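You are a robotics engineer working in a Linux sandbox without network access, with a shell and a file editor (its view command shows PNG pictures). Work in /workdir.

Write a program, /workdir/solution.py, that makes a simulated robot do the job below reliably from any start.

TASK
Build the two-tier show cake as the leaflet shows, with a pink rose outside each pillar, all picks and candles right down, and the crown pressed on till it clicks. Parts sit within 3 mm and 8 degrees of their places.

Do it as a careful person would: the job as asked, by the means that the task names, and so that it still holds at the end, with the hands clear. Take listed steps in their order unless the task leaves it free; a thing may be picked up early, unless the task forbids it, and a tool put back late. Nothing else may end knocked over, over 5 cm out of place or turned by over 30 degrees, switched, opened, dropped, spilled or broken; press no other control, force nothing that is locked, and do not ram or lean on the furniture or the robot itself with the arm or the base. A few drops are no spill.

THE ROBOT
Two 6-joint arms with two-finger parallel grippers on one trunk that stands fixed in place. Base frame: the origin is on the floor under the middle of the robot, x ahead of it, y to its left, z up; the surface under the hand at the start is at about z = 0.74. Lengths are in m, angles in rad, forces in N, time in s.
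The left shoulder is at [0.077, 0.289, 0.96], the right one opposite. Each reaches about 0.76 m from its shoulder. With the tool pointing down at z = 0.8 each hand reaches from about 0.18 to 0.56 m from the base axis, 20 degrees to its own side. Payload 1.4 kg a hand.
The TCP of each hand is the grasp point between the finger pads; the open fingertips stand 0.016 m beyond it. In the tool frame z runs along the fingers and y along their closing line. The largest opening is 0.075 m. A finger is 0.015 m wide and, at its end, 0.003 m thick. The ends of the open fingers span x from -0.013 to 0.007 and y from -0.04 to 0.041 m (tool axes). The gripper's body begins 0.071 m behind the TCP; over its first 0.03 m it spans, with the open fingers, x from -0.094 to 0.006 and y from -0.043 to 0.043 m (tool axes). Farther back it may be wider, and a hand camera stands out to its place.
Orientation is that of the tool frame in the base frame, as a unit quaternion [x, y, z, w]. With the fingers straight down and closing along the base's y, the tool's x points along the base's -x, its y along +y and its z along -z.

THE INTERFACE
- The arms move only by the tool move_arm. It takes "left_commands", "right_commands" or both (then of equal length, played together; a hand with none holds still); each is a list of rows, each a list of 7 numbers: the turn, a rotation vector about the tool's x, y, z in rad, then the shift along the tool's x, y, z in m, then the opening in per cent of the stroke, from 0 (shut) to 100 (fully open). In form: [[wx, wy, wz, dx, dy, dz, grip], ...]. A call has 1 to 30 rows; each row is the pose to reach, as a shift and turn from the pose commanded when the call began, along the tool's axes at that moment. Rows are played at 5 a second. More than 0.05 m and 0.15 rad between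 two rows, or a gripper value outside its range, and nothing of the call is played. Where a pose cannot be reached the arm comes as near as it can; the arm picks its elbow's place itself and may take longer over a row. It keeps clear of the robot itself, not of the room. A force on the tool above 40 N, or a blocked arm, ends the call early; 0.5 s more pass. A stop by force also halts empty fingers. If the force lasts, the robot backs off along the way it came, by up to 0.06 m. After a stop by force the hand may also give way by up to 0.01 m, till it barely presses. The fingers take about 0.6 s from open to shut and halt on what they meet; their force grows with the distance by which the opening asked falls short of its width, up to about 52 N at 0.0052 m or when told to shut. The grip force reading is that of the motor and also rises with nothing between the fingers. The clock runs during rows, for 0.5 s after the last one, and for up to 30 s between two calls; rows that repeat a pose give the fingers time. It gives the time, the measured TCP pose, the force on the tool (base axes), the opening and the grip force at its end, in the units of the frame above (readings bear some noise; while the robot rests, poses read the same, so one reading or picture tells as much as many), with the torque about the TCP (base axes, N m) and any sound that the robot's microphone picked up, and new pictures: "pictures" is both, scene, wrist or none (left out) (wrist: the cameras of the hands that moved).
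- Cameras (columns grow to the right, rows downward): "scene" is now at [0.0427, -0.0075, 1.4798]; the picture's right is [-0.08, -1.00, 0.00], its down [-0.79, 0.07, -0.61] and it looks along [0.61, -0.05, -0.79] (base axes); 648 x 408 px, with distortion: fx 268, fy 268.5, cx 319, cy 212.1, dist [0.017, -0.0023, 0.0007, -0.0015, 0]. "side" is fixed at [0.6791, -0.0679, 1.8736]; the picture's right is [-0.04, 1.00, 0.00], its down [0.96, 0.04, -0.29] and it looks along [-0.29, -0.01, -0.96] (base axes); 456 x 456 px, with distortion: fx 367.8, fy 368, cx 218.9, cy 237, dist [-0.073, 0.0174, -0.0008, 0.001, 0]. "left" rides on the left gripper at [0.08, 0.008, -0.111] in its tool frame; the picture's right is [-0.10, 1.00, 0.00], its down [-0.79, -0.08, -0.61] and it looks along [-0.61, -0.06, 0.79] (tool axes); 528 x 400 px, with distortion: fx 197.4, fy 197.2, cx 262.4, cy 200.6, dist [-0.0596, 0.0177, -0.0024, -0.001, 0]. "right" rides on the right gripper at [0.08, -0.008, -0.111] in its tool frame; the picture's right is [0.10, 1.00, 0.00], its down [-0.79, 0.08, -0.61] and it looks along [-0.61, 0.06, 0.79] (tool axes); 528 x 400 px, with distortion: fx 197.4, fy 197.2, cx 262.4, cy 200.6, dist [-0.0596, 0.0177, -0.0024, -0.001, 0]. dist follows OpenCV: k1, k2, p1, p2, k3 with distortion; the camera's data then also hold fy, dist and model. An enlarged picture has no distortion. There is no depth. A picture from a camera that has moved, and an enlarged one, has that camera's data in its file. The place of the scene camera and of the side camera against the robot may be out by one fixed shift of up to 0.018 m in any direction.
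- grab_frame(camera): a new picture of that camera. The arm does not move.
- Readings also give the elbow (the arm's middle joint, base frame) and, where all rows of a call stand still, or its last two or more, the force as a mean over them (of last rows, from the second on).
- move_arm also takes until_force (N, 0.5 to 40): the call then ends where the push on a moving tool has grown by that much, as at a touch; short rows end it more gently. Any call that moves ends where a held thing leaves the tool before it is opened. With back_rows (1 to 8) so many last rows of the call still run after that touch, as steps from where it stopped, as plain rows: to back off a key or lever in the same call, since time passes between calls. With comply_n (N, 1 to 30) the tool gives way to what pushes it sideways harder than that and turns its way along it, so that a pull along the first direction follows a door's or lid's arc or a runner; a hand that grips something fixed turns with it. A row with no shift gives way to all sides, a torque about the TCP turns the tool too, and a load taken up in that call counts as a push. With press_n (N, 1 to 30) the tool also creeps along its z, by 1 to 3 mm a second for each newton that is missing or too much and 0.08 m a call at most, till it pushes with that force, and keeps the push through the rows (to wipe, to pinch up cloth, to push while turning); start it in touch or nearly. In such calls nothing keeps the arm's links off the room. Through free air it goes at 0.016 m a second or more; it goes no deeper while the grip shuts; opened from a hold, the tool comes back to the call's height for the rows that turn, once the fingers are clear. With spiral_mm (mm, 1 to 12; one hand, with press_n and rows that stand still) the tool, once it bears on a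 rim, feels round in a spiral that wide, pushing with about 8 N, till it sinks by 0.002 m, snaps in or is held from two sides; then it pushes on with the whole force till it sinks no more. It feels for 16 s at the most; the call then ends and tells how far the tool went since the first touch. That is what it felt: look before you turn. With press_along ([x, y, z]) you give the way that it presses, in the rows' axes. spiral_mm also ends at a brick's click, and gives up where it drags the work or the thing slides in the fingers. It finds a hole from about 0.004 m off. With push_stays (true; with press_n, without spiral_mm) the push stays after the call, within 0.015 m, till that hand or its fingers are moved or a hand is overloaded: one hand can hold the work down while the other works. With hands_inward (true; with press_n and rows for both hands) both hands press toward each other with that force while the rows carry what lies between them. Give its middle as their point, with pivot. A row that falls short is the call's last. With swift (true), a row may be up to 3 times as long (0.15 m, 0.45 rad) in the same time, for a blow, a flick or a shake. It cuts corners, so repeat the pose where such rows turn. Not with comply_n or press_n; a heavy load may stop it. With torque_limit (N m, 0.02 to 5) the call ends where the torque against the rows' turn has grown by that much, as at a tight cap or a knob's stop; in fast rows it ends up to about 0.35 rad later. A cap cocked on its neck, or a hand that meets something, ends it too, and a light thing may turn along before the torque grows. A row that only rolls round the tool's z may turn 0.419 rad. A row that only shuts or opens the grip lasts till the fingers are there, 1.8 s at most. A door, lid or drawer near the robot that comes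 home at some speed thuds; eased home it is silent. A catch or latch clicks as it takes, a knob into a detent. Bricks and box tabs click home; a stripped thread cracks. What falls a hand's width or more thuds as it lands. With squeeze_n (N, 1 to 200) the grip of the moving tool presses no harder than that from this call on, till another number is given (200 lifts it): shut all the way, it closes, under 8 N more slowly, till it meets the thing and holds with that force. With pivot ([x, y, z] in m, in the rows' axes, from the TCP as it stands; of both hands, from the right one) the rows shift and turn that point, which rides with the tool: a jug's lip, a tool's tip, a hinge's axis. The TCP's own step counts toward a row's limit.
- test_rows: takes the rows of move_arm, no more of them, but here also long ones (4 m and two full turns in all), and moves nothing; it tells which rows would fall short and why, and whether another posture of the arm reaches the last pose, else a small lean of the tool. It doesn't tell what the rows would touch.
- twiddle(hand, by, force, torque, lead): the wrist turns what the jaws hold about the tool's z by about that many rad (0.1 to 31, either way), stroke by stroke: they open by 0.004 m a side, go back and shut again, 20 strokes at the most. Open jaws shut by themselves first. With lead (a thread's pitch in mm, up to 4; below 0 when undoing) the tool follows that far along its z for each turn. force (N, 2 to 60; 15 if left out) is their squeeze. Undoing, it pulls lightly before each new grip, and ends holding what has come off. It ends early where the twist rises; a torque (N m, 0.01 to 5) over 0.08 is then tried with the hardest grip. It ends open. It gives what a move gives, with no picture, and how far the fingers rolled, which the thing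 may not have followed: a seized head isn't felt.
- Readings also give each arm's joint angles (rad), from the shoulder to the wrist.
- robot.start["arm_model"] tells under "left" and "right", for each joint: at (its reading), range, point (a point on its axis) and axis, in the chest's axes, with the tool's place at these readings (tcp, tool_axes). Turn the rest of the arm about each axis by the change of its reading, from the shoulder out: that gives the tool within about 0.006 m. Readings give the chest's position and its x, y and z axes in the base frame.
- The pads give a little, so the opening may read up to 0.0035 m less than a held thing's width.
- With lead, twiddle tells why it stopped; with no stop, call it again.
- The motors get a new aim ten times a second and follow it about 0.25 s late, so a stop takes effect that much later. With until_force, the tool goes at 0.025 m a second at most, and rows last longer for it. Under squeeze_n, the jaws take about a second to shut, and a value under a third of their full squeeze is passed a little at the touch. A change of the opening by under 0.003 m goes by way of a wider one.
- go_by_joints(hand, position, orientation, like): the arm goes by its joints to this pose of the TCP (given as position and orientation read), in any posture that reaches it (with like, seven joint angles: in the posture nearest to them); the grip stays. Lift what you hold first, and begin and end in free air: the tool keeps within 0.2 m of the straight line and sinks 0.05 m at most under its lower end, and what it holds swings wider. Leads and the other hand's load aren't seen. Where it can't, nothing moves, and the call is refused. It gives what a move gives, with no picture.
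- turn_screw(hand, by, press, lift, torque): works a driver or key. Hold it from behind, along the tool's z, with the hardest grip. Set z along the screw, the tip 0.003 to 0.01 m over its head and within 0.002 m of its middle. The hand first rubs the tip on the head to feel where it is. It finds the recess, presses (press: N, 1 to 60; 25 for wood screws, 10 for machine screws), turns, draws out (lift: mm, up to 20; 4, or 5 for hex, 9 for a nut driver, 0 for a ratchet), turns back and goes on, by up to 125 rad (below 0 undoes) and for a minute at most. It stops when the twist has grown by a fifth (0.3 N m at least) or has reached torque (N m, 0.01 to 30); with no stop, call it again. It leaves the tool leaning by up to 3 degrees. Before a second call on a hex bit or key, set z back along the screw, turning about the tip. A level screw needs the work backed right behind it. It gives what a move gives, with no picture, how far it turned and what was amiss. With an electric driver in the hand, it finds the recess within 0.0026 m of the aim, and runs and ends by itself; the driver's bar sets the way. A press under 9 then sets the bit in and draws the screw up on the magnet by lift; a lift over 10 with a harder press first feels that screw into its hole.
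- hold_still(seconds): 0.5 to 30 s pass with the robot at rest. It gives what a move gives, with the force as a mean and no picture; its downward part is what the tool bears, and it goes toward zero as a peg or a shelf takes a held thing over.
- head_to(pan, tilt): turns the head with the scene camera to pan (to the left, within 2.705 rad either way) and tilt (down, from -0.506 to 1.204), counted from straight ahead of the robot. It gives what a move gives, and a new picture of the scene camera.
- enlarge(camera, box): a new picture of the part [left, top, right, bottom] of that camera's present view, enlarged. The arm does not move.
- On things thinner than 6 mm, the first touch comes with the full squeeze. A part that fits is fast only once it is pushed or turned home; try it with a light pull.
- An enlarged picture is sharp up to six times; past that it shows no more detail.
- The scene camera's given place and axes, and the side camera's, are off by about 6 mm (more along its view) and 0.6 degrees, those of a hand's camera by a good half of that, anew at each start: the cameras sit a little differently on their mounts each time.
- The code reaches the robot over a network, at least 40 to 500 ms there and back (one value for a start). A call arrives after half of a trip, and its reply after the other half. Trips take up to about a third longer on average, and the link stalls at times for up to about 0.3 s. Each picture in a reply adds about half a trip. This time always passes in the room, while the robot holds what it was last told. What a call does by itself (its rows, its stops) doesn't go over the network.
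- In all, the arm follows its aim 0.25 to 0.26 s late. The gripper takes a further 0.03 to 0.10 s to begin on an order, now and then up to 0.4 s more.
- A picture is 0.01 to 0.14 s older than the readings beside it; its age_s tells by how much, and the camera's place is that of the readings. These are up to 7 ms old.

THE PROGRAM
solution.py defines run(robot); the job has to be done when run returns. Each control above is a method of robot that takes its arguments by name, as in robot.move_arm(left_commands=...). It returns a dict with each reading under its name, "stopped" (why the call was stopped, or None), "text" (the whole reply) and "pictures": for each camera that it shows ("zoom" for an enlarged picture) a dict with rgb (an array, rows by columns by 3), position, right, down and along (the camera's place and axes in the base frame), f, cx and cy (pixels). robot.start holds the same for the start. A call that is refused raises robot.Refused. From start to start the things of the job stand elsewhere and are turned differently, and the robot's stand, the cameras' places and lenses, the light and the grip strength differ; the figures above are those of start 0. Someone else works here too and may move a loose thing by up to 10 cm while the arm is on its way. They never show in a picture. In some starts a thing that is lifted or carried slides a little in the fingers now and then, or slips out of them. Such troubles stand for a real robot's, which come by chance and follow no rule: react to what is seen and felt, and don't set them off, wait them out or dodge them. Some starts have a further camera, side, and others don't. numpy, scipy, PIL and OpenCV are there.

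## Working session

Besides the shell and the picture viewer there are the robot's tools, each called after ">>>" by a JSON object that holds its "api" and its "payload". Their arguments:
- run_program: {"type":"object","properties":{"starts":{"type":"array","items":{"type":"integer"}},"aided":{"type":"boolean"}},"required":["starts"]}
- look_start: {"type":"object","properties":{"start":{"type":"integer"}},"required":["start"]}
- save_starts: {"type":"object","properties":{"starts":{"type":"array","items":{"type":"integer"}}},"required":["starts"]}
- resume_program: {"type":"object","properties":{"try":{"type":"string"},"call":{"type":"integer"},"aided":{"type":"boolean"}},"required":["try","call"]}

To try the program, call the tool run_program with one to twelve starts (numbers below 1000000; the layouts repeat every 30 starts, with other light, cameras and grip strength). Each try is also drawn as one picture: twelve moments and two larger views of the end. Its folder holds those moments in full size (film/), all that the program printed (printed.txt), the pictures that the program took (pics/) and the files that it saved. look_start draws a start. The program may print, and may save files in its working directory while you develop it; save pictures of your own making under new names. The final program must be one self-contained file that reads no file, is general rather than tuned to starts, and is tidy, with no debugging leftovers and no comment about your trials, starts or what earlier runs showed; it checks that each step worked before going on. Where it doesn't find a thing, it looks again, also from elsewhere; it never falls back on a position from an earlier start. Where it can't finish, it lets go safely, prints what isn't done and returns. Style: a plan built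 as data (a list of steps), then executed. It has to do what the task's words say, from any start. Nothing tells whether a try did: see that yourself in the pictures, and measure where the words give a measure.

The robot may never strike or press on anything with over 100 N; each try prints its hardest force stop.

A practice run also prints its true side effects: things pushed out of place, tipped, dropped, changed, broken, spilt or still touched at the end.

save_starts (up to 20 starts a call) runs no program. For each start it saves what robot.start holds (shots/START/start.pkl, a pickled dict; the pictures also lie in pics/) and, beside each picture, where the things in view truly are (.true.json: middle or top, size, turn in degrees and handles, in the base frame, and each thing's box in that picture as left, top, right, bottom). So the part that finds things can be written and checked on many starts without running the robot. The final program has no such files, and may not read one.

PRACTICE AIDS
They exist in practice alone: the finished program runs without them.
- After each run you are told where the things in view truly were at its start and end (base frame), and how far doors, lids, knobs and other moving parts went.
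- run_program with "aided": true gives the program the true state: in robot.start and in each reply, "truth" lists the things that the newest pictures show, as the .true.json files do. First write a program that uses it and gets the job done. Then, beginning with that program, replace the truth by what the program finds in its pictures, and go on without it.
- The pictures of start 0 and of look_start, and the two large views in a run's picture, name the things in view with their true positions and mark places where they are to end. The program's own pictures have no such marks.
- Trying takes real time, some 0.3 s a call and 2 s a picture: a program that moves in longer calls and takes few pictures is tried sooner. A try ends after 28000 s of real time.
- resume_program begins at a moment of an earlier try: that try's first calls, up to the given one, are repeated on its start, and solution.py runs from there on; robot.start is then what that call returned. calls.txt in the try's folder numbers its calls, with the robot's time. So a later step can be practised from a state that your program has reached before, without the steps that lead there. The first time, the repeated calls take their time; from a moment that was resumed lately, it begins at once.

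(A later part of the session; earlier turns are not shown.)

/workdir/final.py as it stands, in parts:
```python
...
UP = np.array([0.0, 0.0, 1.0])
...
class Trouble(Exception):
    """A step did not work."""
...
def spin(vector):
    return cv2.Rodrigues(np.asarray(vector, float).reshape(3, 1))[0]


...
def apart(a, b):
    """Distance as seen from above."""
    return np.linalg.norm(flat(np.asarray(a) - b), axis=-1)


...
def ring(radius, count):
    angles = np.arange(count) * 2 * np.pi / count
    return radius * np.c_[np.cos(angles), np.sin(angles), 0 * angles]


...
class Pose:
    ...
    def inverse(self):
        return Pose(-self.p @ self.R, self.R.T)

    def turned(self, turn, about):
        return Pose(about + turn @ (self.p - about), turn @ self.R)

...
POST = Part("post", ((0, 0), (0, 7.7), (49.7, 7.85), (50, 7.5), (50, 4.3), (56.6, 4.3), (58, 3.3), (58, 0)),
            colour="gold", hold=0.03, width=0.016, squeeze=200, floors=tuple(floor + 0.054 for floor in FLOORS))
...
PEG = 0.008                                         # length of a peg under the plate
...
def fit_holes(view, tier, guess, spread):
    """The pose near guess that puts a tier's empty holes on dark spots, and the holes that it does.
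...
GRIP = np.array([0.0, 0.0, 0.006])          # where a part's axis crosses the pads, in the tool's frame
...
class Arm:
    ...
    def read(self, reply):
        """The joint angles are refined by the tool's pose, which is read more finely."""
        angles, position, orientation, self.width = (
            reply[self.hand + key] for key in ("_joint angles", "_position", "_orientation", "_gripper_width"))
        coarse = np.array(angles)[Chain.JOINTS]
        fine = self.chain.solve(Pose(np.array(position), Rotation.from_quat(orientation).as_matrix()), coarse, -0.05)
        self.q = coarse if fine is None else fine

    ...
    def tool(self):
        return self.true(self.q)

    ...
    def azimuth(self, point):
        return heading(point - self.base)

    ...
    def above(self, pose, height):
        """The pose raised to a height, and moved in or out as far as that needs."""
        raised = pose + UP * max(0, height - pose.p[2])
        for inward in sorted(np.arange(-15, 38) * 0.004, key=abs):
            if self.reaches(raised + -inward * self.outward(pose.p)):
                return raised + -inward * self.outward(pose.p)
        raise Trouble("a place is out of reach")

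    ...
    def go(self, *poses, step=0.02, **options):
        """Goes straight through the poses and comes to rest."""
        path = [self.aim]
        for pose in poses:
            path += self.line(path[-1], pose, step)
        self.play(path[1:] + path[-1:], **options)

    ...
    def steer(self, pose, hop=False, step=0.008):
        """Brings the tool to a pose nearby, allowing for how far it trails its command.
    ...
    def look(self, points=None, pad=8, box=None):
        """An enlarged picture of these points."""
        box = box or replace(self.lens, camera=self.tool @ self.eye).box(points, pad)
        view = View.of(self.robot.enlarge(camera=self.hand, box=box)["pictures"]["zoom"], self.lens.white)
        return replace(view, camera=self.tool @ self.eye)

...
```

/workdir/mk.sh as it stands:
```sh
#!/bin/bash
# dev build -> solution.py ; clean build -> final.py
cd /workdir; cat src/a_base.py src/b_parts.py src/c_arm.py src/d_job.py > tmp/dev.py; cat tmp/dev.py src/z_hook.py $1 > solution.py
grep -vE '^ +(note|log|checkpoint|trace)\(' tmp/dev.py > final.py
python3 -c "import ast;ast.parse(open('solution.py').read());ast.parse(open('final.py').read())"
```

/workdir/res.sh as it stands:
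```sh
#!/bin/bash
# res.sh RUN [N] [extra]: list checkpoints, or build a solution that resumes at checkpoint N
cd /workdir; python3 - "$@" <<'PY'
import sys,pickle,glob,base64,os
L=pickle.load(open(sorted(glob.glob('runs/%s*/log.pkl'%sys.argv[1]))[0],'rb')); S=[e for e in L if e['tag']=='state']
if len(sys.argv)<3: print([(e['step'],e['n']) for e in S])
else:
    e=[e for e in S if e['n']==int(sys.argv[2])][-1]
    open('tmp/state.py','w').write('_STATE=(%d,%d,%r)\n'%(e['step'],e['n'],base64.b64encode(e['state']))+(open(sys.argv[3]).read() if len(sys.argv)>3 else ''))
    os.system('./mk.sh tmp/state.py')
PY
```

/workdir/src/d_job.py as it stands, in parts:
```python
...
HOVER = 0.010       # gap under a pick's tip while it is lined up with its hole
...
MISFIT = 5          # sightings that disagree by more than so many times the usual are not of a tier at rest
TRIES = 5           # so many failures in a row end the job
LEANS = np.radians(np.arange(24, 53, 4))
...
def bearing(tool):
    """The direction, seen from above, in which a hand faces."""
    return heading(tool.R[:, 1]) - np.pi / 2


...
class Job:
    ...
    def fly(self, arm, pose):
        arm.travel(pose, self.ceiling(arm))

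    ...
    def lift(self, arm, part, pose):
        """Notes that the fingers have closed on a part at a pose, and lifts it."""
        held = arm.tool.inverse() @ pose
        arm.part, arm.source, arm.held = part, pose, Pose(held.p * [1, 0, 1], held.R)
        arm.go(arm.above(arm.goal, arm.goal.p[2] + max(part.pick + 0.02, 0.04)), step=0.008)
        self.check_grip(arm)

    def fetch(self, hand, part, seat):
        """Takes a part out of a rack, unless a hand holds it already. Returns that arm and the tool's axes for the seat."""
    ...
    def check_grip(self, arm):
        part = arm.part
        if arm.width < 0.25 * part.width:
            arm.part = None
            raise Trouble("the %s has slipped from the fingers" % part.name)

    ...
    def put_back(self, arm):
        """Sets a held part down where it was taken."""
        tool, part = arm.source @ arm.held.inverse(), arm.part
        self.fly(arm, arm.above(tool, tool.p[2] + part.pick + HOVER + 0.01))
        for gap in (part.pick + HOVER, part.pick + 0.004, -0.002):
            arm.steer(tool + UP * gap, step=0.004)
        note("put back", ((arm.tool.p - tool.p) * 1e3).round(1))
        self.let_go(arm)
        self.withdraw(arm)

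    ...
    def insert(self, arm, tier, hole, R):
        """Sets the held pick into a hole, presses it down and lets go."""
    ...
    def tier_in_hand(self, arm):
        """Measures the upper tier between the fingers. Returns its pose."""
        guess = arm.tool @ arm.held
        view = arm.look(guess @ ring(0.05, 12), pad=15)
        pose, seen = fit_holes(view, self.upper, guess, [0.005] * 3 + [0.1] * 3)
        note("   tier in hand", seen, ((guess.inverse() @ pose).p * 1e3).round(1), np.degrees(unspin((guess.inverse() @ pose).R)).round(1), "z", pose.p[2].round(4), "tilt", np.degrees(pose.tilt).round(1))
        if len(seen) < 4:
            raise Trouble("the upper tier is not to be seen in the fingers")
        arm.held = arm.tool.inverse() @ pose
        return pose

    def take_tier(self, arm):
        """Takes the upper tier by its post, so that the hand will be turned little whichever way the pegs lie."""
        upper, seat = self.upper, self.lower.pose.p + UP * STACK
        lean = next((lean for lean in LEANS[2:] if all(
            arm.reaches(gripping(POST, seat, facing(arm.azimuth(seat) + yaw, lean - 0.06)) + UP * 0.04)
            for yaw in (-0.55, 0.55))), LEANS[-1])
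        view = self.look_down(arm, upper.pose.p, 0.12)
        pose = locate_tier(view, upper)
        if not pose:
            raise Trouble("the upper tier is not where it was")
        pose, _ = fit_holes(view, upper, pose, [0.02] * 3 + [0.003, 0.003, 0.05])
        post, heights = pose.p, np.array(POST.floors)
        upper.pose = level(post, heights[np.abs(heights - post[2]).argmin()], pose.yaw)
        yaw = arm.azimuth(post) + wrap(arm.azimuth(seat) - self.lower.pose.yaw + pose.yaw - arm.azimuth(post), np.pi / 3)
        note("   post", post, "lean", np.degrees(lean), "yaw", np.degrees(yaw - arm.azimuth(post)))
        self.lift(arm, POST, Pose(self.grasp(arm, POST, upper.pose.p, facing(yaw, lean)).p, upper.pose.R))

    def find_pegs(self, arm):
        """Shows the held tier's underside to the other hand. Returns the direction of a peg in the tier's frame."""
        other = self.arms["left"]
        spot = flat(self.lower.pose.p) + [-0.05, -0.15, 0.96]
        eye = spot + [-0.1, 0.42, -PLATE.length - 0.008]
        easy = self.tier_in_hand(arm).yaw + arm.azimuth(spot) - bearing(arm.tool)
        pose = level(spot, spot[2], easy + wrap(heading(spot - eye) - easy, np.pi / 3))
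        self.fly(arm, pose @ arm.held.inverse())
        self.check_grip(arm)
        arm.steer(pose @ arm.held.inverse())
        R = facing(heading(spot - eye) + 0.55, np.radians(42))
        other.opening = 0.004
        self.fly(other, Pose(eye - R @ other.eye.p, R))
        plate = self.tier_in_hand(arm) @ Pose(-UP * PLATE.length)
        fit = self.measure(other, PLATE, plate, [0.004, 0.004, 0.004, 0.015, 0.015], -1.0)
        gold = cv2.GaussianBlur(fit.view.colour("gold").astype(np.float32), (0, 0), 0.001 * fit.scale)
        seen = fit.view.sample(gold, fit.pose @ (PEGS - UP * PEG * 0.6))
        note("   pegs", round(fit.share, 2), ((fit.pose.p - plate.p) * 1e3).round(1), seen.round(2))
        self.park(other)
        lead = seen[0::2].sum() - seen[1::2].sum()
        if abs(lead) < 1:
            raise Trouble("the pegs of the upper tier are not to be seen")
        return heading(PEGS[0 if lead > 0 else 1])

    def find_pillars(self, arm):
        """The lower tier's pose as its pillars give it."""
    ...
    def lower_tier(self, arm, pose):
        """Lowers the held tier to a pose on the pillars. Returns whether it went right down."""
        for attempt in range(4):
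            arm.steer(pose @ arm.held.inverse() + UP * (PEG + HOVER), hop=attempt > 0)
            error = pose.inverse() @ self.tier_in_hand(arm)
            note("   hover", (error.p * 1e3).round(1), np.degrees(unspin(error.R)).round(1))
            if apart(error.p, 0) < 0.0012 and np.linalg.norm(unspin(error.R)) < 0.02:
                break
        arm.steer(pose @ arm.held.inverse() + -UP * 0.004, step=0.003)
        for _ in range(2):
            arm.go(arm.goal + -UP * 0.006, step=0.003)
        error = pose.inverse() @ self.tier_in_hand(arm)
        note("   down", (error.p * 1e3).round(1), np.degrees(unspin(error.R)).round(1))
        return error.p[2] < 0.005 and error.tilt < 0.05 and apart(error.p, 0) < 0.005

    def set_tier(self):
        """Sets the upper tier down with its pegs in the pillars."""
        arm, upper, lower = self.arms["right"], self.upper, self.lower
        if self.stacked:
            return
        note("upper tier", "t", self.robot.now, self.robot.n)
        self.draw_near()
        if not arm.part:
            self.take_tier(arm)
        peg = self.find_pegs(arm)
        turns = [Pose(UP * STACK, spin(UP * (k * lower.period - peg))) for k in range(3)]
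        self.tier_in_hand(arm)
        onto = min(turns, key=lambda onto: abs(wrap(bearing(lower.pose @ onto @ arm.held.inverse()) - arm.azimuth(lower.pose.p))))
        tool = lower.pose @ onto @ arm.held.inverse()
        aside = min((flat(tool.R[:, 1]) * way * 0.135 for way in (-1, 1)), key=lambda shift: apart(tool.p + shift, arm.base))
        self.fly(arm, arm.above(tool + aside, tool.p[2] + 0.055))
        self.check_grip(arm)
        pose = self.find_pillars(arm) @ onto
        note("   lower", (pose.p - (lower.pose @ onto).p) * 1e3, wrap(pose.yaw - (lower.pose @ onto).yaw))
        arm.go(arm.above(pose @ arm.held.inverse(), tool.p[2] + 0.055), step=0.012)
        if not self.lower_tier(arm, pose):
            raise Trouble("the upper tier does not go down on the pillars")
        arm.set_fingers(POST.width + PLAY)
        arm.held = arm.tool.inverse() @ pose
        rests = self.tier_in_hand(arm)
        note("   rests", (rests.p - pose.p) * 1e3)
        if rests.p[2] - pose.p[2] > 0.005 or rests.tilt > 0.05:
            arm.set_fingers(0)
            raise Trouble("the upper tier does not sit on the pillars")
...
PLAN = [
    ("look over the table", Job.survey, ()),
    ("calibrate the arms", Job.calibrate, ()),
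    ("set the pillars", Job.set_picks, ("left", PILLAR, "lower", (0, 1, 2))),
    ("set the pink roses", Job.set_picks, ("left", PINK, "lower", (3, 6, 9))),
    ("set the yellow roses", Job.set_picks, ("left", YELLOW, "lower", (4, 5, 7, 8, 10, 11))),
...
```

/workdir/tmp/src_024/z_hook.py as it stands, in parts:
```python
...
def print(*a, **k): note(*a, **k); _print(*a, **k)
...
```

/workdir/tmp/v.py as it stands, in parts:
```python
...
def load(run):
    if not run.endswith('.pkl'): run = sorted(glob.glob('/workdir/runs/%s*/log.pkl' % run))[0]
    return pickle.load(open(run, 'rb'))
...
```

View /workdir/tmp/a.png

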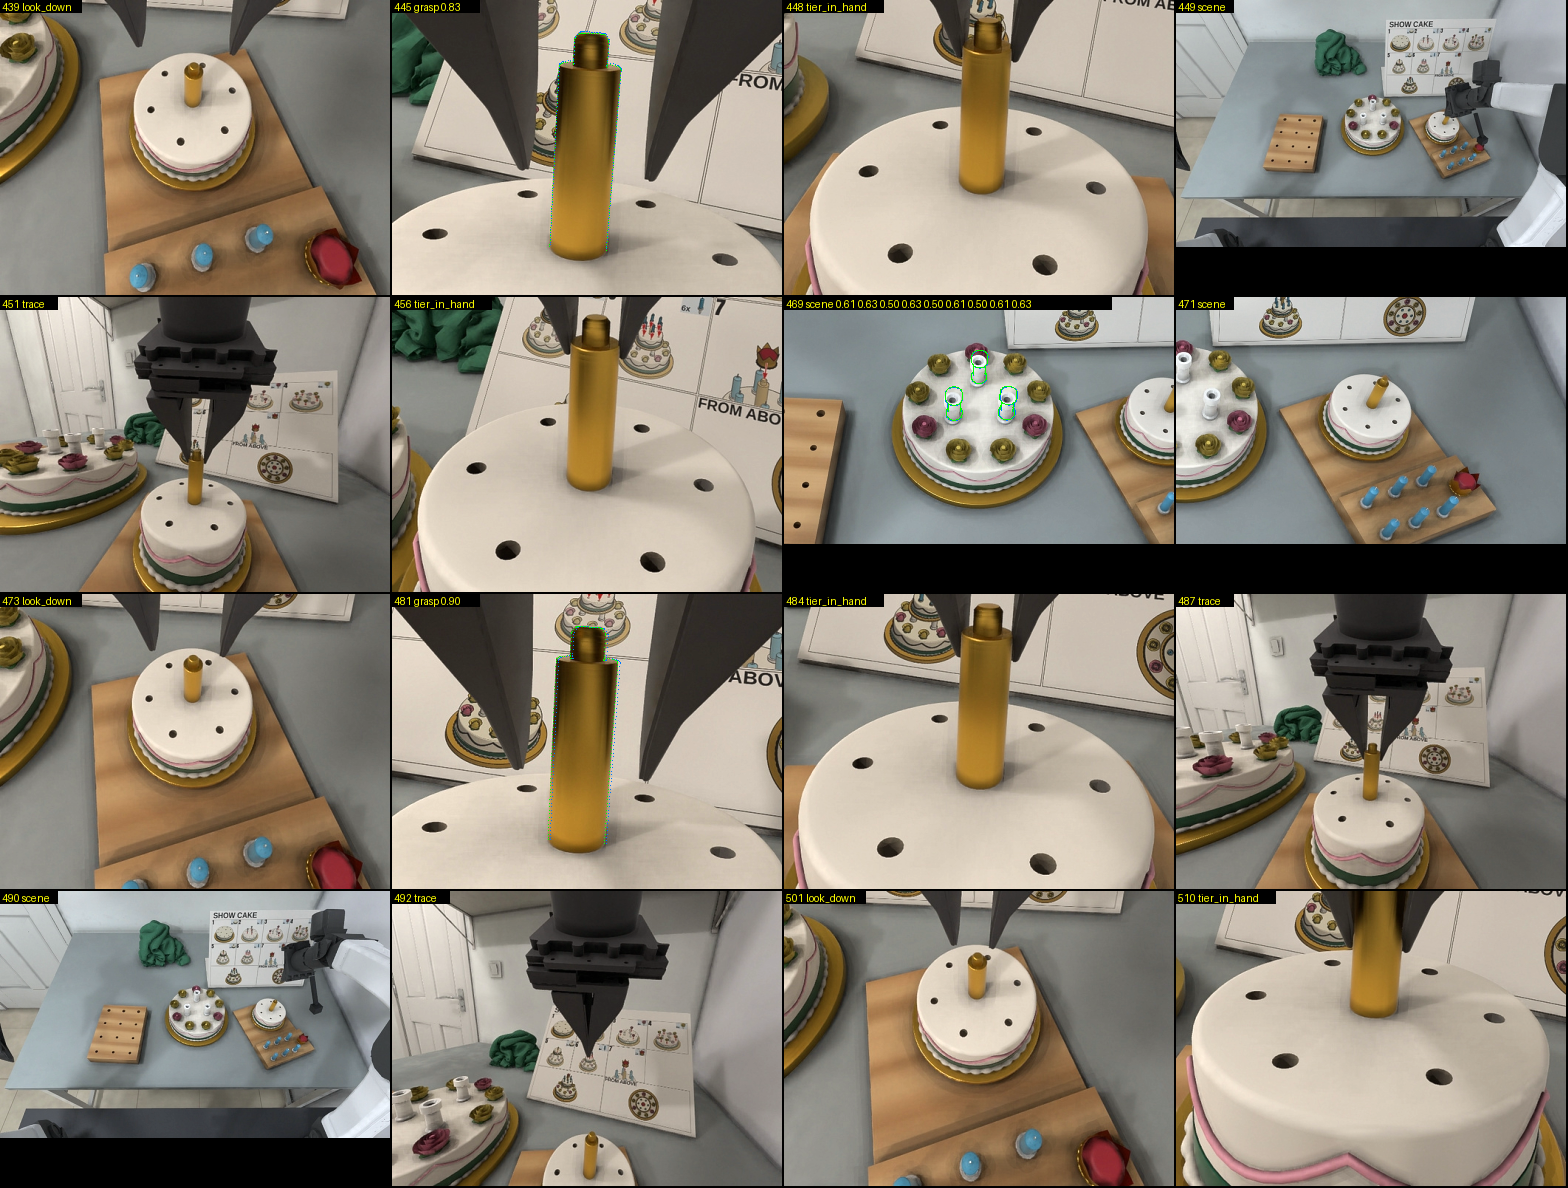

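```bash
cd /workdir; python3 - <<'PY'
import sys; sys.path.insert(0,'tmp')
from v import *
L=load('027_start17')
for e in L:
    if e['tag']=='move' and (443<e['n']<470 or 479<e['n']<495 or 505<e['n']<514):
        r=e['r']; h='right' if 'right_commands' in e['kw'] else 'left'
        print(e['n'],h[0],r['time'],len(e['kw'].get(h+'_commands',[])),r['right_position'],r['right_ft_force'],r['right_gripper_width'],r['right_finger_force'],r['stopped'])
for e in L:
    if 'truth' in e and e['truth'] and e['n'] in (439,445,448,449,456,469,471,473,481,484,485,490,501,507,510):
        tr=e['truth']
        if isinstance(tr,dict): tr=sum([v if isinstance(v,list) else v.get('things',[]) for v in tr.values()],[])
        print(e['n'],[(t['centre'],t.get('yaw')) for t in tr if 'upper' in t['name']][:1])
PY
```

```text
444 r 738.0 4 [0.512, -0.2943, 0.8292] [0.1, -0.5, -0.4] 0.0318 0.0 None
446 r 740.5 4 [0.5117, -0.2941, 0.8286] [-0.5, -0.2, 1.9] 0.0151 58.6 None
447 r 742.8 7 [0.503, -0.293, 0.8549] [0.2, 0.0, -2.3] 0.0151 58.3 None
452 r 746.4 5 [0.503, -0.2935, 0.8945] [-0.6, -0.7, -3.4] 0.0151 59.2 None
453 r 748.6 7 [0.5068, -0.2937, 0.9488] [-0.8, -0.4, -3.1] 0.0151 58.7 None
460 r 757.1 5 [0.5067, -0.2934, 0.9492] [-0.2, 0.3, -2.1] 0.0151 59.1 None
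461 r 760.7 14 [0.5119, -0.2942, 0.8549] [0.1, 0.2, 2.1] 0.0151 59.1 None
462 r 762.8 6 [0.5225, -0.2927, 0.8525] [-1.6, -0.4, 6.0] 0.0151 58.6 None
463 r 765.0 7 [0.5273, -0.2925, 0.8515] [-4.7, 0.6, 11.0] 0.0151 58.9 None
464 r 767.6 9 [0.5368, -0.2919, 0.8504] [-4.2, -0.6, 15.9] 0.0151 59.3 None
465 r 769.4 4 [0.5132, -0.2943, 0.8107] [-0.5, -0.1, 6.2] 0.0318 0.1 None
466 r 771.2 5 [0.4819, -0.295, 0.824] [-0.4, 0.0, -1.1] 0.0319 0.1 None
467 r 776.3 21 [0.239, -0.4301, 0.9961] [1.3, 0.1, -0.2] 0.0319 0.1 None
480 r 798.9 2 [0.5226, -0.297, 0.8274] [0.8, -0.4, 0.2] 0.0319 0.1 None
482 r 801.5 4 [0.5227, -0.2968, 0.8267] [0.9, -0.4, 1.4] 0.0152 59.0 None
483 r 803.7 7 [0.513, -0.2969, 0.8503] [0.9, 0.5, -2.4] 0.0148 58.9 None
488 r 807.2 5 [0.5157, -0.2975, 0.8907] [0.0, -0.1, -2.7] 0.0148 58.8 None
489 r 809.7 7 [0.5243, -0.2968, 0.9591] [0.6, 0.8, 0.0] 0.0 44.8 stopped in row 7 (right hand): the held thing left the tool; the commanded pose is now the measured one
493 r 812.9 4 [0.5243, -0.2968, 0.9592] [-0.2, 0.1, -0.3] 0.0159 0.1 None
494 r 817.2 17 [0.2373, -0.43, 1.0002] [0.9, -0.4, 0.0] 0.0159 0.1 None
506 r 838.9 4 [0.5226, -0.3078, 0.8306] [-1.1, -0.1, 1.0] 0.0322 0.1 None
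508 r 841.5 4 [0.5225, -0.3082, 0.8293] [-0.1, 0.0, 0.1] 0.0152 58.8 None
509 r 843.7 7 [0.5126, -0.3076, 0.8539] [1.0, 0.4, -2.3] 0.0152 58.4 None
511 r 847.5 12 [0.4664, -0.18, 0.9757] [1.2, -0.3, -1.5] 0.0152 59.3 None
512 r 848.8 3 [0.4696, -0.1828, 0.9817] [0.2, 0.6, -2.3] 0.0152 58.6 None
513 l 855.8 19 [0.4698, -0.183, 0.982] [-0.5, 0.2, -2.7] 0.0151 59.0 None
439 [([0.512, -0.294, 0.804], -69.0)]
445 [([0.512, -0.294, 0.804], -69.0)]
448 [([0.503, -0.294, 0.804], -69.0)]
449 [([0.503, -0.294, 0.804], -69.0)]
456 [([0.506, -0.294, 0.899], -69.0)]
469 [([0.523, -0.296, 0.804], -79.0)]
471 [([0.523, -0.296, 0.804], -79.0)]
473 [([0.523, -0.296, 0.804], -79.0)]
481 [([0.523, -0.296, 0.804], -79.0)]
484 [([0.506, -0.297, 0.806], -79.0)]
485 [([0.506, -0.297, 0.806], -79.0)]
490 [([0.523, -0.308, 0.804], -72.0)]
501 [([0.523, -0.308, 0.804], -72.0)]
507 [([0.523, -0.308, 0.804], -72.0)]
510 [([0.512, -0.307, 0.828], -72.0)]
```

```bash
cd /workdir; grep -c SLID runs/*/dbg.txt | grep -v ':0'; echo; grep -H SLID runs/02[3-7]*/dbg.txt | cut -c1-200 | head -30; echo; grep -l 'tier in hand' runs/*/dbg.txt runs/*/printed.txt 2>/dev/null; grep -H 'left the tool' runs/*/dbg.txt runs/*/printed.txt runs/*/calls.txt 2>/dev/null | cut -c1-150
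```

```text
runs/024_start2/dbg.txt:1
runs/027_start5/dbg.txt:1
runs/027_start7/dbg.txt:1

runs/024_start2/dbg.txt:   held 0.49 moved [-0.2  1.9  0.2] [1.4 0.2] SLID 0.69 [-4.9  3.1  0.7] [4.4 5.8] * tilt 7.2 err [  7.   -4.5 -10.5]
runs/027_start5/dbg.txt:   held 0.5 moved [-1.5  0.2 -0.4] [0.2 0.8] SLID 0.61 [-5.1  0.3 -0.1] [0.3 5.4] * tilt 5.0 err [  5.8  -0.2 -11.3]
runs/027_start7/dbg.txt:   held 0.5 moved [0.9 2.1 0.3] [ 1.4 -0.2] SLID 0.7 [7.3 2.4 0.1] [ 3.8 -5.2] * tilt 6.4 err [-8.4 -2.8 -9.2]

runs/024_start10/dbg.txt
runs/024_start16/dbg.txt
runs/024_start2/dbg.txt
runs/027_start17/dbg.txt
runs/027_start2/dbg.txt
runs/027_start5/dbg.txt
runs/027_start7/dbg.txt
runs/016_start13/printed.txt
runs/017_start0/printed.txt
runs/017_start1/printed.txt
runs/017_start13/printed.txt
runs/019_start0/printed.txt
runs/019_start1/printed.txt
runs/019_start13/printed.txt
runs/021_start0/printed.txt
runs/021_start1/printed.txt
runs/021_start13/printed.txt
runs/022_start4/printed.txt
runs/022_start6/printed.txt
runs/023_start10/printed.txt
runs/023_start11/printed.txt
runs/023_start15/printed.txt
runs/023_start8/printed.txt
runs/027_start17/dbg.txt:   !! 489 809.7 stopped in row 7 (right hand): the held thing left the tool; the commanded pose is now the measured one ['sto
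runs/027_start17/dbg.txt:Trouble: stopped in row 7 (right hand): the held thing left the tool; the commanded pose is now the measured one
runs/027_start17/printed.txt:Trouble: stopped in row 7 (right hand): the held thing left the tool; the commanded pose is now the measured one
```

```bash
cd /workdir; for s in 5 7 17 2; do echo "--- $s"; awk '/== set the candles/,0' runs/027_start$s/dbg.txt | grep -E 'stock|floors' | tr '\n' ';'; echo; awk '/== press the crown/,0' runs/027_start$s/dbg.txt | cut -c1-190; done
```

```text
--- 5
   stock crown [np.float64(0.53)];stock by head {'candle': 6, 'crown': 1};   stock crown [np.float64(0.5)];stock {'candle': 6, 'crown': 1};   floors [0.59 0.26 0.14];
== press the crown on 614 996.6
crown t 996.6 614
   plan right 1.2 [40.  0.]
   above 0.67 [ 0.3696 -0.3437  0.766 ] [ 0.6 -0.1  0. ]
   at 0.68 [0.2 0.9 0.8] z 766.8 err [  0.5   0.9 -20.8]
   at 0.65 [ 0.1 -0.2  0.6] z 767.4 err [ 0.6 -1.1  0.5]
   at 0.66 [ 0.1 -0.6  0. ] z 767.4 err [ 0.7 -1.   0.5]
   at 0.65 [-0. -0. -0.] z 767.4 err [0.  0.4 0.4]
   width 0.0271
   put 0.0 0.0 elbow 0.77
   tier [] 0 [0. 0. 0.] 0.83 0.8988
   tier [] 0 [0. 0. 0.] 0.83 0.8988
   post 0.68 [ 1.1 -1.  -0.3]
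   held 0.52 moved [ 0.8  0.5 -0.1] [-0.6  0.1] post 0.68 [ 0.4 -0.9 -0. ] tilt 0.7 err [  0.5  -1.9 -10.2]
   held 0.5 moved [ 0.8  0.5 -0.1] [-0.5  0.2] post 0.67 [-0.1 -0.8 -0.2] tilt 1.1 err [-1.9 -0.  -5.6]
   held 0.51 moved [ 0.9  0.5 -0.1] [-0.6  0.1] post 0.61 [ 0.  -0.5 -0.1] tilt 1.6 err [ 0.1  0.1 -1.9]
   depth 7.5 [ 0.1 -0.3]   !! 641 1049.3 None ['heard: snap']
 full 8.3 off [-0.3  0.8]
== take the hands away 643 1052.9
The cake is built.
cpu 132 calls 645 t 1060.1
--- 7
   stock crown [np.float64(0.54)];stock by head {'candle': 6, 'crown': 1};   stock crown [np.float64(0.59)];stock {'candle': 6, 'crown': 1};   floors [0.57 0.3  0.18];
== press the crown on 672 1007.1
crown t 1007.1 672
   plan right 2.2 [44.  0.]
   above 0.7 [ 0.4058 -0.3765  0.7658] [ 1.2 -1.  -0.2]
   at 0.69 [0.6 0.  0.8] z 766.6 err [ -0.2   0.1 -19.5]
   at 0.63 [-0.1  0.4  0.3] z 766.9 err [-0.3  0.2  0.1]
   width 0.0271
   put 0.0 0.0 elbow 0.75
   tier [] 0 [0. 0. 0.] 0.83 0.8984
   tier [] 0 [0. 0. 0.] 0.83 0.8984
   post 0.66 [-0.4  1.2  0.8]
   held 0.54 moved [0.8 0.4 0.1] [-0.4  0. ] post 0.7 [-0.1  0.7  0. ] tilt 0.4 err [ -0.3   1.2 -10.5]
   held 0.54 moved [0.9 0.4 0.1] [-0.5 -0. ] post 0.61 [-0.5  0.9 -0.3] tilt 1.0 err [-1.2  0.3 -3.1]
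   held 0.53 moved [0.8 0.4 0.1] [-0.6  0. ] post 0.62 [0.  0.8 0.2] tilt 1.0 err [-0.7  0.  -3.6]
   depth 2.7 [0.5 0.5]   !! 695 1051.8 None ['heard: snap']
 then 8.8 full 8.8 off [0.1 0.3]
== take the hands away 698 1056.3
The cake is built.
cpu 138 calls 701 t 1065.2
--- 17
   stock crown [np.float64(0.57)];stock by head {'candle': 6, 'crown': 1};   stock crown [np.float64(0.51)];stock {'candle': 6, 'crown': 1};   floors [0.66 0.31 0.23];
== press the crown on 728 1237.1
crown t 1237.1 728
   plan right 1.2 [40.  0.]
   above 0.7 [ 0.414  -0.4056  0.7665] [ 1.8 -0.6  0.5]
   at 0.73 [0.  0.1 0.6] z 767.1 err [ -1.1  -0.2 -19.5]
   at 0.7 [0.1 0.  0.6] z 767.7 err [-0.5 -0.7  0.5]
   width 0.0268
   put 0.0 0.0 elbow 0.82
   tier [] 0 [0. 0. 0.] 0.83 0.8986
   tier [] 0 [0. 0. 0.] 0.83 0.8986
   post 0.65 [ 0.7 -0.7  0.1]
   held 0.53 moved [0.6 0.1 0.1] [ 0.2 -0.1] post 0.65 [ 0.6 -0.2  0.3] tilt 0.3 err [ -0.7   0.2 -11.2]
   held 0.53 moved [0.7 0.1 0. ] [ 0.1 -0.1] post 0.59 [0.3 0.5 0.3] tilt 0.7 err [ 0.5 -1.6 -4.6]
   held 0.54 moved [0.8 0.1 0. ] [ 0.1 -0.1] post 0.55 [ 0.1 -0.5  0.2] tilt 0.9 err [ 0.2 -1.9 -2.3]
   held 0.54 moved [0.8 0.1 0. ] [ 0.2 -0.1] post 0.55 [ 0.2 -0.1  0.3] tilt 0.8 err [-0.1 -0.2 -2. ]
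   depth 4.2 [-0.3  0.1] full 8.3 off [ 1.  -0.6]
   !! 753 1294.4 None ['heard: snap']
== take the hands away 756 1299.8
The cake is built.
cpu 147 calls 758 t 1307.0
--- 2
   stock crown [np.float64(0.59)];stock by head {'candle': 6, 'crown': 1};   stock crown [np.float64(0.46)];stock {'candle': 6, 'crown': 1};   floors [0.51 0.34 0.22];
== press the crown on 642 1116.6
crown t 1116.6 642
   plan right 0.5 [36.  0.]
   above 0.6 [ 0.3364 -0.3581  0.7652] [ 0.4  3.  -0.8]
   at 0.64 [0.7 0.1 0.3] z 765.5 err [  0.9   0.4 -19.9]
   at 0.62 [0.3 0.2 0.4] z 765.9 err [0.7 0.4 0.2]
   width 0.0268
   put 0.0 0.0 elbow 0.75
   tier [] 0 [0. 0. 0.] 0.83 0.8977
   tier [] 0 [0. 0. 0.] 1.0 0.8977
   post 0.68 [0.7 0.4 0.4]
   held 0.47 moved [ 0.5  1.  -0.1] [-0.5  0.8] post 0.7 [0.3 0.7 0.1] tilt 1.1 err [ 1.  -0.3 -9.8]
   held 0.49 moved [ 0.4  0.9 -0.1] [-0.6  0.9] post 0.61 [-0.   0.5 -0.1] tilt 1.7 err [-0.2 -0.1 -3.9]
   depth 0.5 [1.9 0.5] then 0.9   BLOCKED
   held 0.48 moved [ 0.3  0.9 -0. ] [-0.5  0.8] post 0.65 [ 0.1 -0.1  0.2] tilt 1.6 err [ 0.6 -0.8 -6.2]
   held 0.48 moved [ 0.5  1.  -0.1] [-0.5  0.9] post 0.62 [ 0.1 -0.4  0.2] tilt 1.6 err [ 0.5 -0.9 -4.9]
   held 0.49 moved [ 0.4  1.  -0.1] [-0.5  0.9] post 0.63 [ 0.1 -1.   0.2] tilt 1.6 err [ 0.4 -0.9 -5.1]
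   depth 0.4 [1.2 0.8] then 0.6   BLOCKED
   held 0.48 moved [ 0.4  1.  -0.1] [-0.5  0.9] post 0.64 [ 0.2 -0.5  0.2] tilt 2.0 err [ 0.1 -0.7 -6.8]
   held 0.48 moved [ 0.3  1.  -0.1] [-0.4  0.9] post 0.59 [ 0.1 -1.   0.2] tilt 2.0 err [ 0.6 -0.7 -3.3]
   held 0.48 moved [ 0.4  1.  -0.1] [-0.5  0.9] post 0.62 [-0.4  0.4 -0.2] tilt 2.0 err [-0.3 -0.2 -5.9]
   depth 0.2 [ 0.8 -1.3] then 6.4   !! 682 1206.2 None ['heard: snap']
 full 7.4 off [0.4 0.5]
== take the hands away 684 1210.0
The cake is built.
cpu 146 calls 687 t 1219.4
```

```bash
cd /workdir; python3 - <<'PY'
def sub(path, old, new, n=1):
    s=open(path).read(); assert s.count(old)==n, (path, old, s.count(old)); open(path,'w').write(s.replace(old,new))
A,B,C,D=['src/%s.py'%k for k in ('a_base','b_parts','c_arm','d_job')]
sub(D,"TRIES = 5 ","TRIES = 8 ")
sub(D,'''        self.fly(arm, arm.above(tool, tool.p[2] + part.pick + HOVER + 0.01))
        for gap in (part.pick + HOVER, part.pick + 0.004, -0.002):
            arm.steer(tool + UP * gap, step=0.004)
''','''        if apart(arm.tool.p, tool.p) > 0.025:
            self.fly(arm, arm.above(tool, tool.p[2] + part.pick + 0.04))
        for gap in (part.pick + HOVER, part.pick + 0.004, -0.002):
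            arm.steer(tool + UP * gap, step=0.004)
            if arm.tool.p[2] > tool.p[2] + gap + 0.008 and not part.pick:
                break
''')
sub(D,'''        """Measures the upper tier between the fingers. Returns its pose."""
        guess = arm.tool @ arm.held
        view = arm.look(guess @ ring(0.05, 12), pad=15)
        pose, seen = fit_holes(view, self.upper, guess, [0.005] * 3 + [0.1] * 3)
''','''        """Measures the upper tier between the fingers, where it may have slid down and turned. Returns its pose."""
        self.check_grip(arm)
        guess = arm.tool @ arm.held
        view = arm.look(guess @ np.vstack([ring(0.05, 12), ring(0.05, 12) - UP * 0.02]), pad=15)
        fits = [fit_holes(view, self.upper, guess @ Pose(-UP * slide, spin(UP * turn)), [0.005] * 3 + [0.1] * 3)
                for turn in (0, 0.25, -0.25) for slide in np.arange(0, 0.035, 0.008)]
        pose, seen = max(fits, key=lambda fit: len(fit[1]))
''')
sub(D,'''        easy = self.tier_in_hand(arm).yaw + arm.azimuth(spot) - bearing(arm.tool)
''','''        easy = (arm.tool @ arm.held).yaw + arm.azimuth(spot) - bearing(arm.tool)
''')
sub(D,'''        self.fly(arm, pose @ arm.held.inverse())
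        self.check_grip(arm)
''','''        self.fly(arm, pose @ arm.held.inverse())
        self.check_hold(arm)
''')
sub(D,'''    def take_tier(self, arm):''','''    def check_hold(self, arm):
        """Puts the upper tier back if it has slid so far that the fingers hold only the end of its post."""
        self.tier_in_hand(arm)
        if (arm.held.inverse() @ GRIP)[2] > POST.hold + 0.011:
            self.put_back(arm)
            raise Trouble("the upper tier has slid down in the fingers")

    def take_tier(self, arm):''')
sub(D,'''            self.take_tier(arm)
        peg = self.find_pegs(arm)
''','''            self.take_tier(arm)
        self.check_hold(arm)
        peg = self.find_pegs(arm)
''')
sub(D,'''        self.check_grip(arm)
        pose = self.find_pillars(arm) @ onto
''','''        self.tier_in_hand(arm)
        pose = self.find_pillars(arm) @ onto
''')
sub(D,'''        arm.go(arm.above(pose @ arm.held.inverse(), tool.p[2] + 0.055), step=0.012)
''','''        tool = pose @ arm.held.inverse()
        arm.go(arm.above(tool, tool.p[2] + 0.055), step=0.012)
''')
sub(D,'''        for attempt in range(4):
            arm.steer(pose @ arm.held.inverse() + UP * (PEG + HOVER), hop=attempt > 0)
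''','''        self.tier_in_hand(arm)
        for attempt in range(4):
            arm.steer(pose @ arm.held.inverse() + UP * (PEG + HOVER), hop=attempt > 0)
''')
open('tmp/x2.py','w').write("PLAN = PLAN[:6]\n")
PY
./res.sh 027_start17; ./res.sh 027_start17 436 tmp/x2.py; grep -n -B12 SLID runs/027_start5/dbg.txt runs/027_start7/dbg.txt | grep -E 'rose|candle|pillar|SLID|plan|put' | cut -c1-160
```

```text
[(0, 0), (1, 6), (2, 58), (2, 58), (2, 89), (2, 124), (3, 156), (3, 156), (3, 184), (3, 218), (4, 243), (4, 243), (4, 285), (4, 320), (4, 350), (4, 375), (4, 405), (5, 436), (5, 455), (5, 471), (5, 499), (6, 535), (6, 535), (6, 578), (6, 609), (6, 638), (6, 668), (6, 696), (7, 728), (8, 756)]
runs/027_start5/dbg.txt-136-yellow rose 10 t 420.0 264
runs/027_start5/dbg.txt-137-   plan left 7.3 [44. 40.]
runs/027_start5/dbg.txt-142-   put 3.6 10.0 elbow 0.58
runs/027_start5/dbg.txt:146:   held 0.5 moved [-1.5  0.2 -0.4] [0.2 0.8] SLID 0.61 [-5.1  0.3 -0.1] [0.3 5.4] * tilt 5.0 err [  5.8  -0.2 -11.3]
runs/027_start7/dbg.txt-63-pink rose 9 t 230.8 143
runs/027_start7/dbg.txt-64-   plan left 6.1 [ 44. -30.]
runs/027_start7/dbg.txt-71-   put 2.9 0.0 elbow 0.59
runs/027_start7/dbg.txt:75:   held 0.5 moved [0.9 2.1 0.3] [ 1.4 -0.2] SLID 0.7 [7.3 2.4 0.1] [ 3.8 -5.2] * tilt 6.4 err [-8.4 -2.8 -9.2]
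```

>>> {"api": "resume_program", "payload": {"try": "027_start17", "call": 436, "aided": true}}

```text
start 17: the program ran to its end; ended at 870 s after 90 calls; force stops 0; side effects: none; picture: runs/028_start17/film.png
truly, at the start (base frame, m): lower cake tier middle [0.524, -0.028, 0.773], turned -89.0 degrees; pink sugar rose middle [0.365, 0.322, 0.774], turned -93.0 degrees; yellow sugar rose middle [0.362, 0.264, 0.774], turned -93.0 degrees; yellow sugar rose middle [0.359, 0.206, 0.774], turned -93.0 degrees; pink sugar rose middle [0.423, 0.319, 0.774], turned -93.0 degrees; yellow sugar rose middle [0.42, 0.261, 0.774], turned -93.0 degrees; yellow sugar rose middle [0.417, 0.203, 0.774], turned -93.0 degrees; pink sugar rose middle [0.481, 0.316, 0.774], turned -93.0 degrees; yellow sugar rose middle [0.478, 0.258, 0.774], turned -93.0 degrees; yellow sugar rose middle [0.475, 0.2, 0.774], turned -93.0 degrees; cake pillar middle [0.539, 0.313, 0.785], turned -93.0 degrees; cake pillar middle [0.536, 0.255, 0.785], turned -93.0 degrees; cake pillar middle [0.533, 0.197, 0.785], turned -93.0 degrees; upper cake tier middle [0.512, -0.294, 0.804], turned -69.0 degrees; blue cake candle middle [0.34, -0.288, 0.778], turned -69.0 degrees; blue cake candle middle [0.355, -0.33, 0.778], turned -69.0 degrees
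truly, at the end (base frame, m): lower cake tier middle [0.524, -0.028, 0.773], turned -89.0 degrees; pink sugar rose middle [0.481, 0.044, 0.804], turned -132.0 degrees; yellow sugar rose middle [0.444, -0.001, 0.804], turned -124.0 degrees; yellow sugar rose middle [0.59, -0.082, 0.804], turned -110.0 degrees; pink sugar rose middle [0.482, -0.103, 0.804], turned -90.0 degrees; yellow sugar rose middle [0.445, -0.058, 0.804], turned -100.0 degrees; yellow sugar rose middle [0.54, -0.112, 0.804], turned -125.0 degrees; pink sugar rose middle [0.608, -0.027, 0.804], turned -85.0 degrees; yellow sugar rose middle [0.538, 0.055, 0.804], turned -85.0 degrees; yellow sugar rose middle [0.589, 0.027, 0.804], turned -104.0 degrees; cake pillar middle [0.504, -0.064, 0.815], turned -165.0 degrees; cake pillar middle [0.503, 0.008, 0.815], turned -102.0 degrees; cake pillar middle [0.567, -0.028, 0.815], turned -95.0 degrees; upper cake tier middle [0.525, -0.028, 0.9], turned -89.0 degrees; blue cake candle middle [0.34, -0.288, 0.779], turned -69.0 degrees; blue cake candle middle [0.355, -0.33, 0.779], turned -69.0 degrees
Trouble: the upper tier has slid down in the fingers
   @ 453 Trouble [('set_tier', 1524), ('check_hold', 1433)]
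Trouble: the upper tier has slid down in the fingers
   @ 483 Trouble [('set_tier', 1524), ('check_hold', 1433)]
The cake is built.
cpu 18 calls 526 t 870.0
```

```bash
cd /workdir; cut -c1-200 runs/028_start17/dbg.txt; python3 - <<'PY'
import sys; sys.path.insert(0,'tmp')
from v import *
L=load('028_start17')
for e in L:
    if e['tag']=='move' and (445<e['n']<454 or 470<e['n']<484):
        r=e['r']; h='right' if 'right_commands' in e['kw'] else 'left'
        print(e['n'],h[0],r['time'],len(e['kw'].get(h+'_commands',[])),r['right_position'],r['right_ft_force'],r['right_gripper_width'],r['right_finger_force'],r['stopped'])
PY
```

```text
== set the upper tier on the pillars 436 0
upper tier t 0 436
   post [ 0.5148 -0.292   0.801 ] lean 40.0 yaw 19.414332568512013
   above 0.74 [ 0.5144 -0.29    0.8035] [-0.4  2.   1.5]
   at 0.75 [-1.1 -1.   0.2] z 803.6 err [ -2.3   1.  -19.8]
   at 0.84 [-0.2 -0.9  0.1] z 803.7 err [0.4 0.1 0.4]
   width 0.015
   tier in hand [0, 1, 2, 3, 4, 5] [ -2.6  -0.6 -29.2] [-0.1  2.1 -0.4] z 0.8036 tilt 0.1
put back [ 1.5 -0.3 -0.1]
Trouble: the upper tier has slid down in the fingers
   @ 453 Trouble [('set_tier', 1524), ('check_hold', 1433)]
found lower tier [ 0.5231 -0.0257  0.806 ] 0.015783393391314772 (np.float64(0.0015664735512239177), np.float64(-0.008038856041460818))
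found upper tier [ 0.513  -0.2923  0.802 ] 2.9862408641078715 (np.float64(0.001790208354070051), np.float64(-0.0033446150307190337))
== set the upper tier on the pillars 461 757.0
upper tier t 757.0 461
   post [ 0.5162 -0.2943  0.8012] lean 40.0 yaw 20.341229469079895
   above 0.77 [ 0.5157 -0.2939  0.8033] [-0.4  0.5  1.3]
   at 0.74 [-0.8  0.2  0.5] z 803.8 err [  0.1   1.  -18. ]
   at 0.85 [0.4 1.  1. ] z 804.8 err [-2.7  1.6  0.4]
   at 0.85 [-0.3 -0.2 -1. ] z 803.8 err [ 1.7 -0.8  3.7]
   at 0.84 [0.2 0.4 0.1] z 803.9 err [ 1.3 -0.7  2.8]
   at 0.85 [-0.   0.2 -0.2] z 803.7 err [-0.2 -0.1 -0.8]
   width 0.0152
   tier in hand [0, 1, 2, 3, 4, 5] [  2.2   1.5 -22.4] [-0.3  0.9  0. ] z 0.8105 tilt 1.3
put back [ 1.3  0.5 -0.1]
Trouble: the upper tier has slid down in the fingers
   @ 483 Trouble [('set_tier', 1524), ('check_hold', 1433)]
found lower tier [ 0.523  -0.0257  0.806 ] 0.015855811120126264 (np.float64(7.675020592732303e-05), np.float64(7.241772881139141e-05))
found upper tier [ 0.5135 -0.2918  0.802 ] 2.985962688394041 (np.float64(0.0036976481909990464), np.float64(-0.0038668095940117553))
== set the upper tier on the pillars 491 805.9
upper tier t 805.9 491
   post [ 0.5164 -0.293   0.8009] lean 40.0 yaw 20.359502770042877
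   above 0.77 [ 0.5158 -0.2932  0.8031] [-0.6 -0.2  1.1]
   at 0.74 [-0.4  0.6  1. ] z 804.1 err [  0.8   0.5 -16.1]
   at 0.86 [-0.4 -0.  -0.2] z 803.9 err [-0.5  1.  -1.6]
   at 0.85 [ 0.1  0.2 -0. ] z 803.9 err [-0.5  0.3 -0.4]
   width 0.0152
   tier in hand [0, 1, 2, 3, 4, 5] [-1.1 -0.4 -0.2] [ 0.1  0.1 -0.2] z 0.8278 tilt 2.6
   tier in hand [0, 1, 2, 3, 4, 5] [-0. -0. -0.] [-0.1  0.  -0. ] z 0.947 tilt 2.2
   tier in hand [0, 1, 2, 3, 4, 5] [ 0.1 -0.   0. ] [-0.1 -0.1 -0. ] z 0.9584 tilt 0.5
   pegs 0.78 [ 0.2 -9.7  1.8] [0.   0.93 0.   0.98 0.   1.  ]
   tier in hand [0, 1, 2, 3, 4, 5] [ 0. -0.  0.] [-0.1 -0.   0. ] z 0.9584 tilt 0.5
   tier in hand [0, 1, 2, 3, 4, 5] [ 0. -0. -0.] [-0. -0.  0.] z 0.942 tilt 2.1
   pillars [np.float64(0.71), np.float64(0.74), np.float64(0.73)] [array([ 1.1, -2.2,  1.3]), array([ 1.4, -2.7,  1.1]), array([ 2.5, -2.1,  0.6])]
   lower [ 3.6723  0.6755 -0.1028] -0.003040001476456222
   tier in hand [0, 1, 2, 3, 4, 5] [0.1 0.  0. ] [-0.1 -0.   0. ] z 0.9442 tilt 1.8
   tier in hand [0, 1, 2, 3, 4, 5] [-0. -0. -0.] [-0.  0. -0.] z 0.9137 tilt 0.6
   hover [ 0.1 -0.1 15.8] [ 0.6 -0.1  0. ]
   tier in hand [0, 1, 2, 3, 4, 5] [ 0.  0. -0.] [ 0.1 -0.1  0. ] z 0.8998 tilt 1.3
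   down [-0.2  1.   1.9] [-0.9  1.  -0.1]
   tier in hand [0, 1, 2, 3, 4, 5] [-0.7  1.2  1.1] [-0.1  0.   0.2] z 0.899 tilt 0.1
   rests [ 0.0421 -1.4304  1.0704]
The cake is built.
cpu 18 calls 526 t 870.0
446 r 733.3 4 [0.511, -0.2947, 0.8281] [-0.3, -0.5, 0.6] 0.015 59.4 None
447 r 735.5 7 [0.5038, -0.2928, 0.8581] [0.4, -0.6, -3.3] 0.0148 57.7 None
449 r 738.2 5 [0.5102, -0.2947, 0.8696] [-0.2, 1.0, -2.2] 0.0147 59.2 None
450 r 739.6 3 [0.511, -0.2968, 0.8649] [-0.3, -0.4, -2.2] 0.0147 58.9 None
451 r 741.2 4 [0.5124, -0.296, 0.8581] [-0.5, -0.1, -1.0] 0.0147 59.2 None
452 r 743.0 4 [0.513, -0.2961, 0.8581] [0.2, -0.5, -0.2] 0.0318 0.1 None
453 r 744.9 5 [0.5175, -0.2974, 0.8975] [-2.9, 0.9, -1.8] 0.0318 0.1 None
472 r 776.8 3 [0.5109, -0.2954, 0.8266] [1.0, 0.2, -0.9] 0.0318 0.0 None
474 r 779.0 3 [0.5125, -0.2953, 0.8298] [0.0, 0.1, -0.5] 0.0318 0.1 None
476 r 781.8 4 [0.5124, -0.2953, 0.83] [0.9, -0.8, -0.1] 0.0152 59.2 None
477 r 784.0 7 [0.5036, -0.295, 0.86] [4.1, -0.5, -2.7] 0.0141 59.5 None
479 r 786.5 5 [0.5183, -0.2959, 0.8684] [1.1, -1.0, -2.7] 0.0141 59.0 None
480 r 788.2 4 [0.5165, -0.2954, 0.8586] [-4.2, 0.6, -2.1] 0.0141 58.9 None
481 r 789.6 3 [0.5173, -0.2939, 0.8527] [-0.5, 0.0, -0.7] 0.0141 58.9 None
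482 r 791.4 4 [0.5194, -0.2934, 0.8536] [-0.5, -0.1, 0.0] 0.0322 0.0 None
483 r 793.2 5 [0.523, -0.2926, 0.8925] [-1.0, -0.1, -1.7] 0.0322 0.0 None
```

```bash
cd /workdir; ./mk.sh
```

```text
(no output)
```

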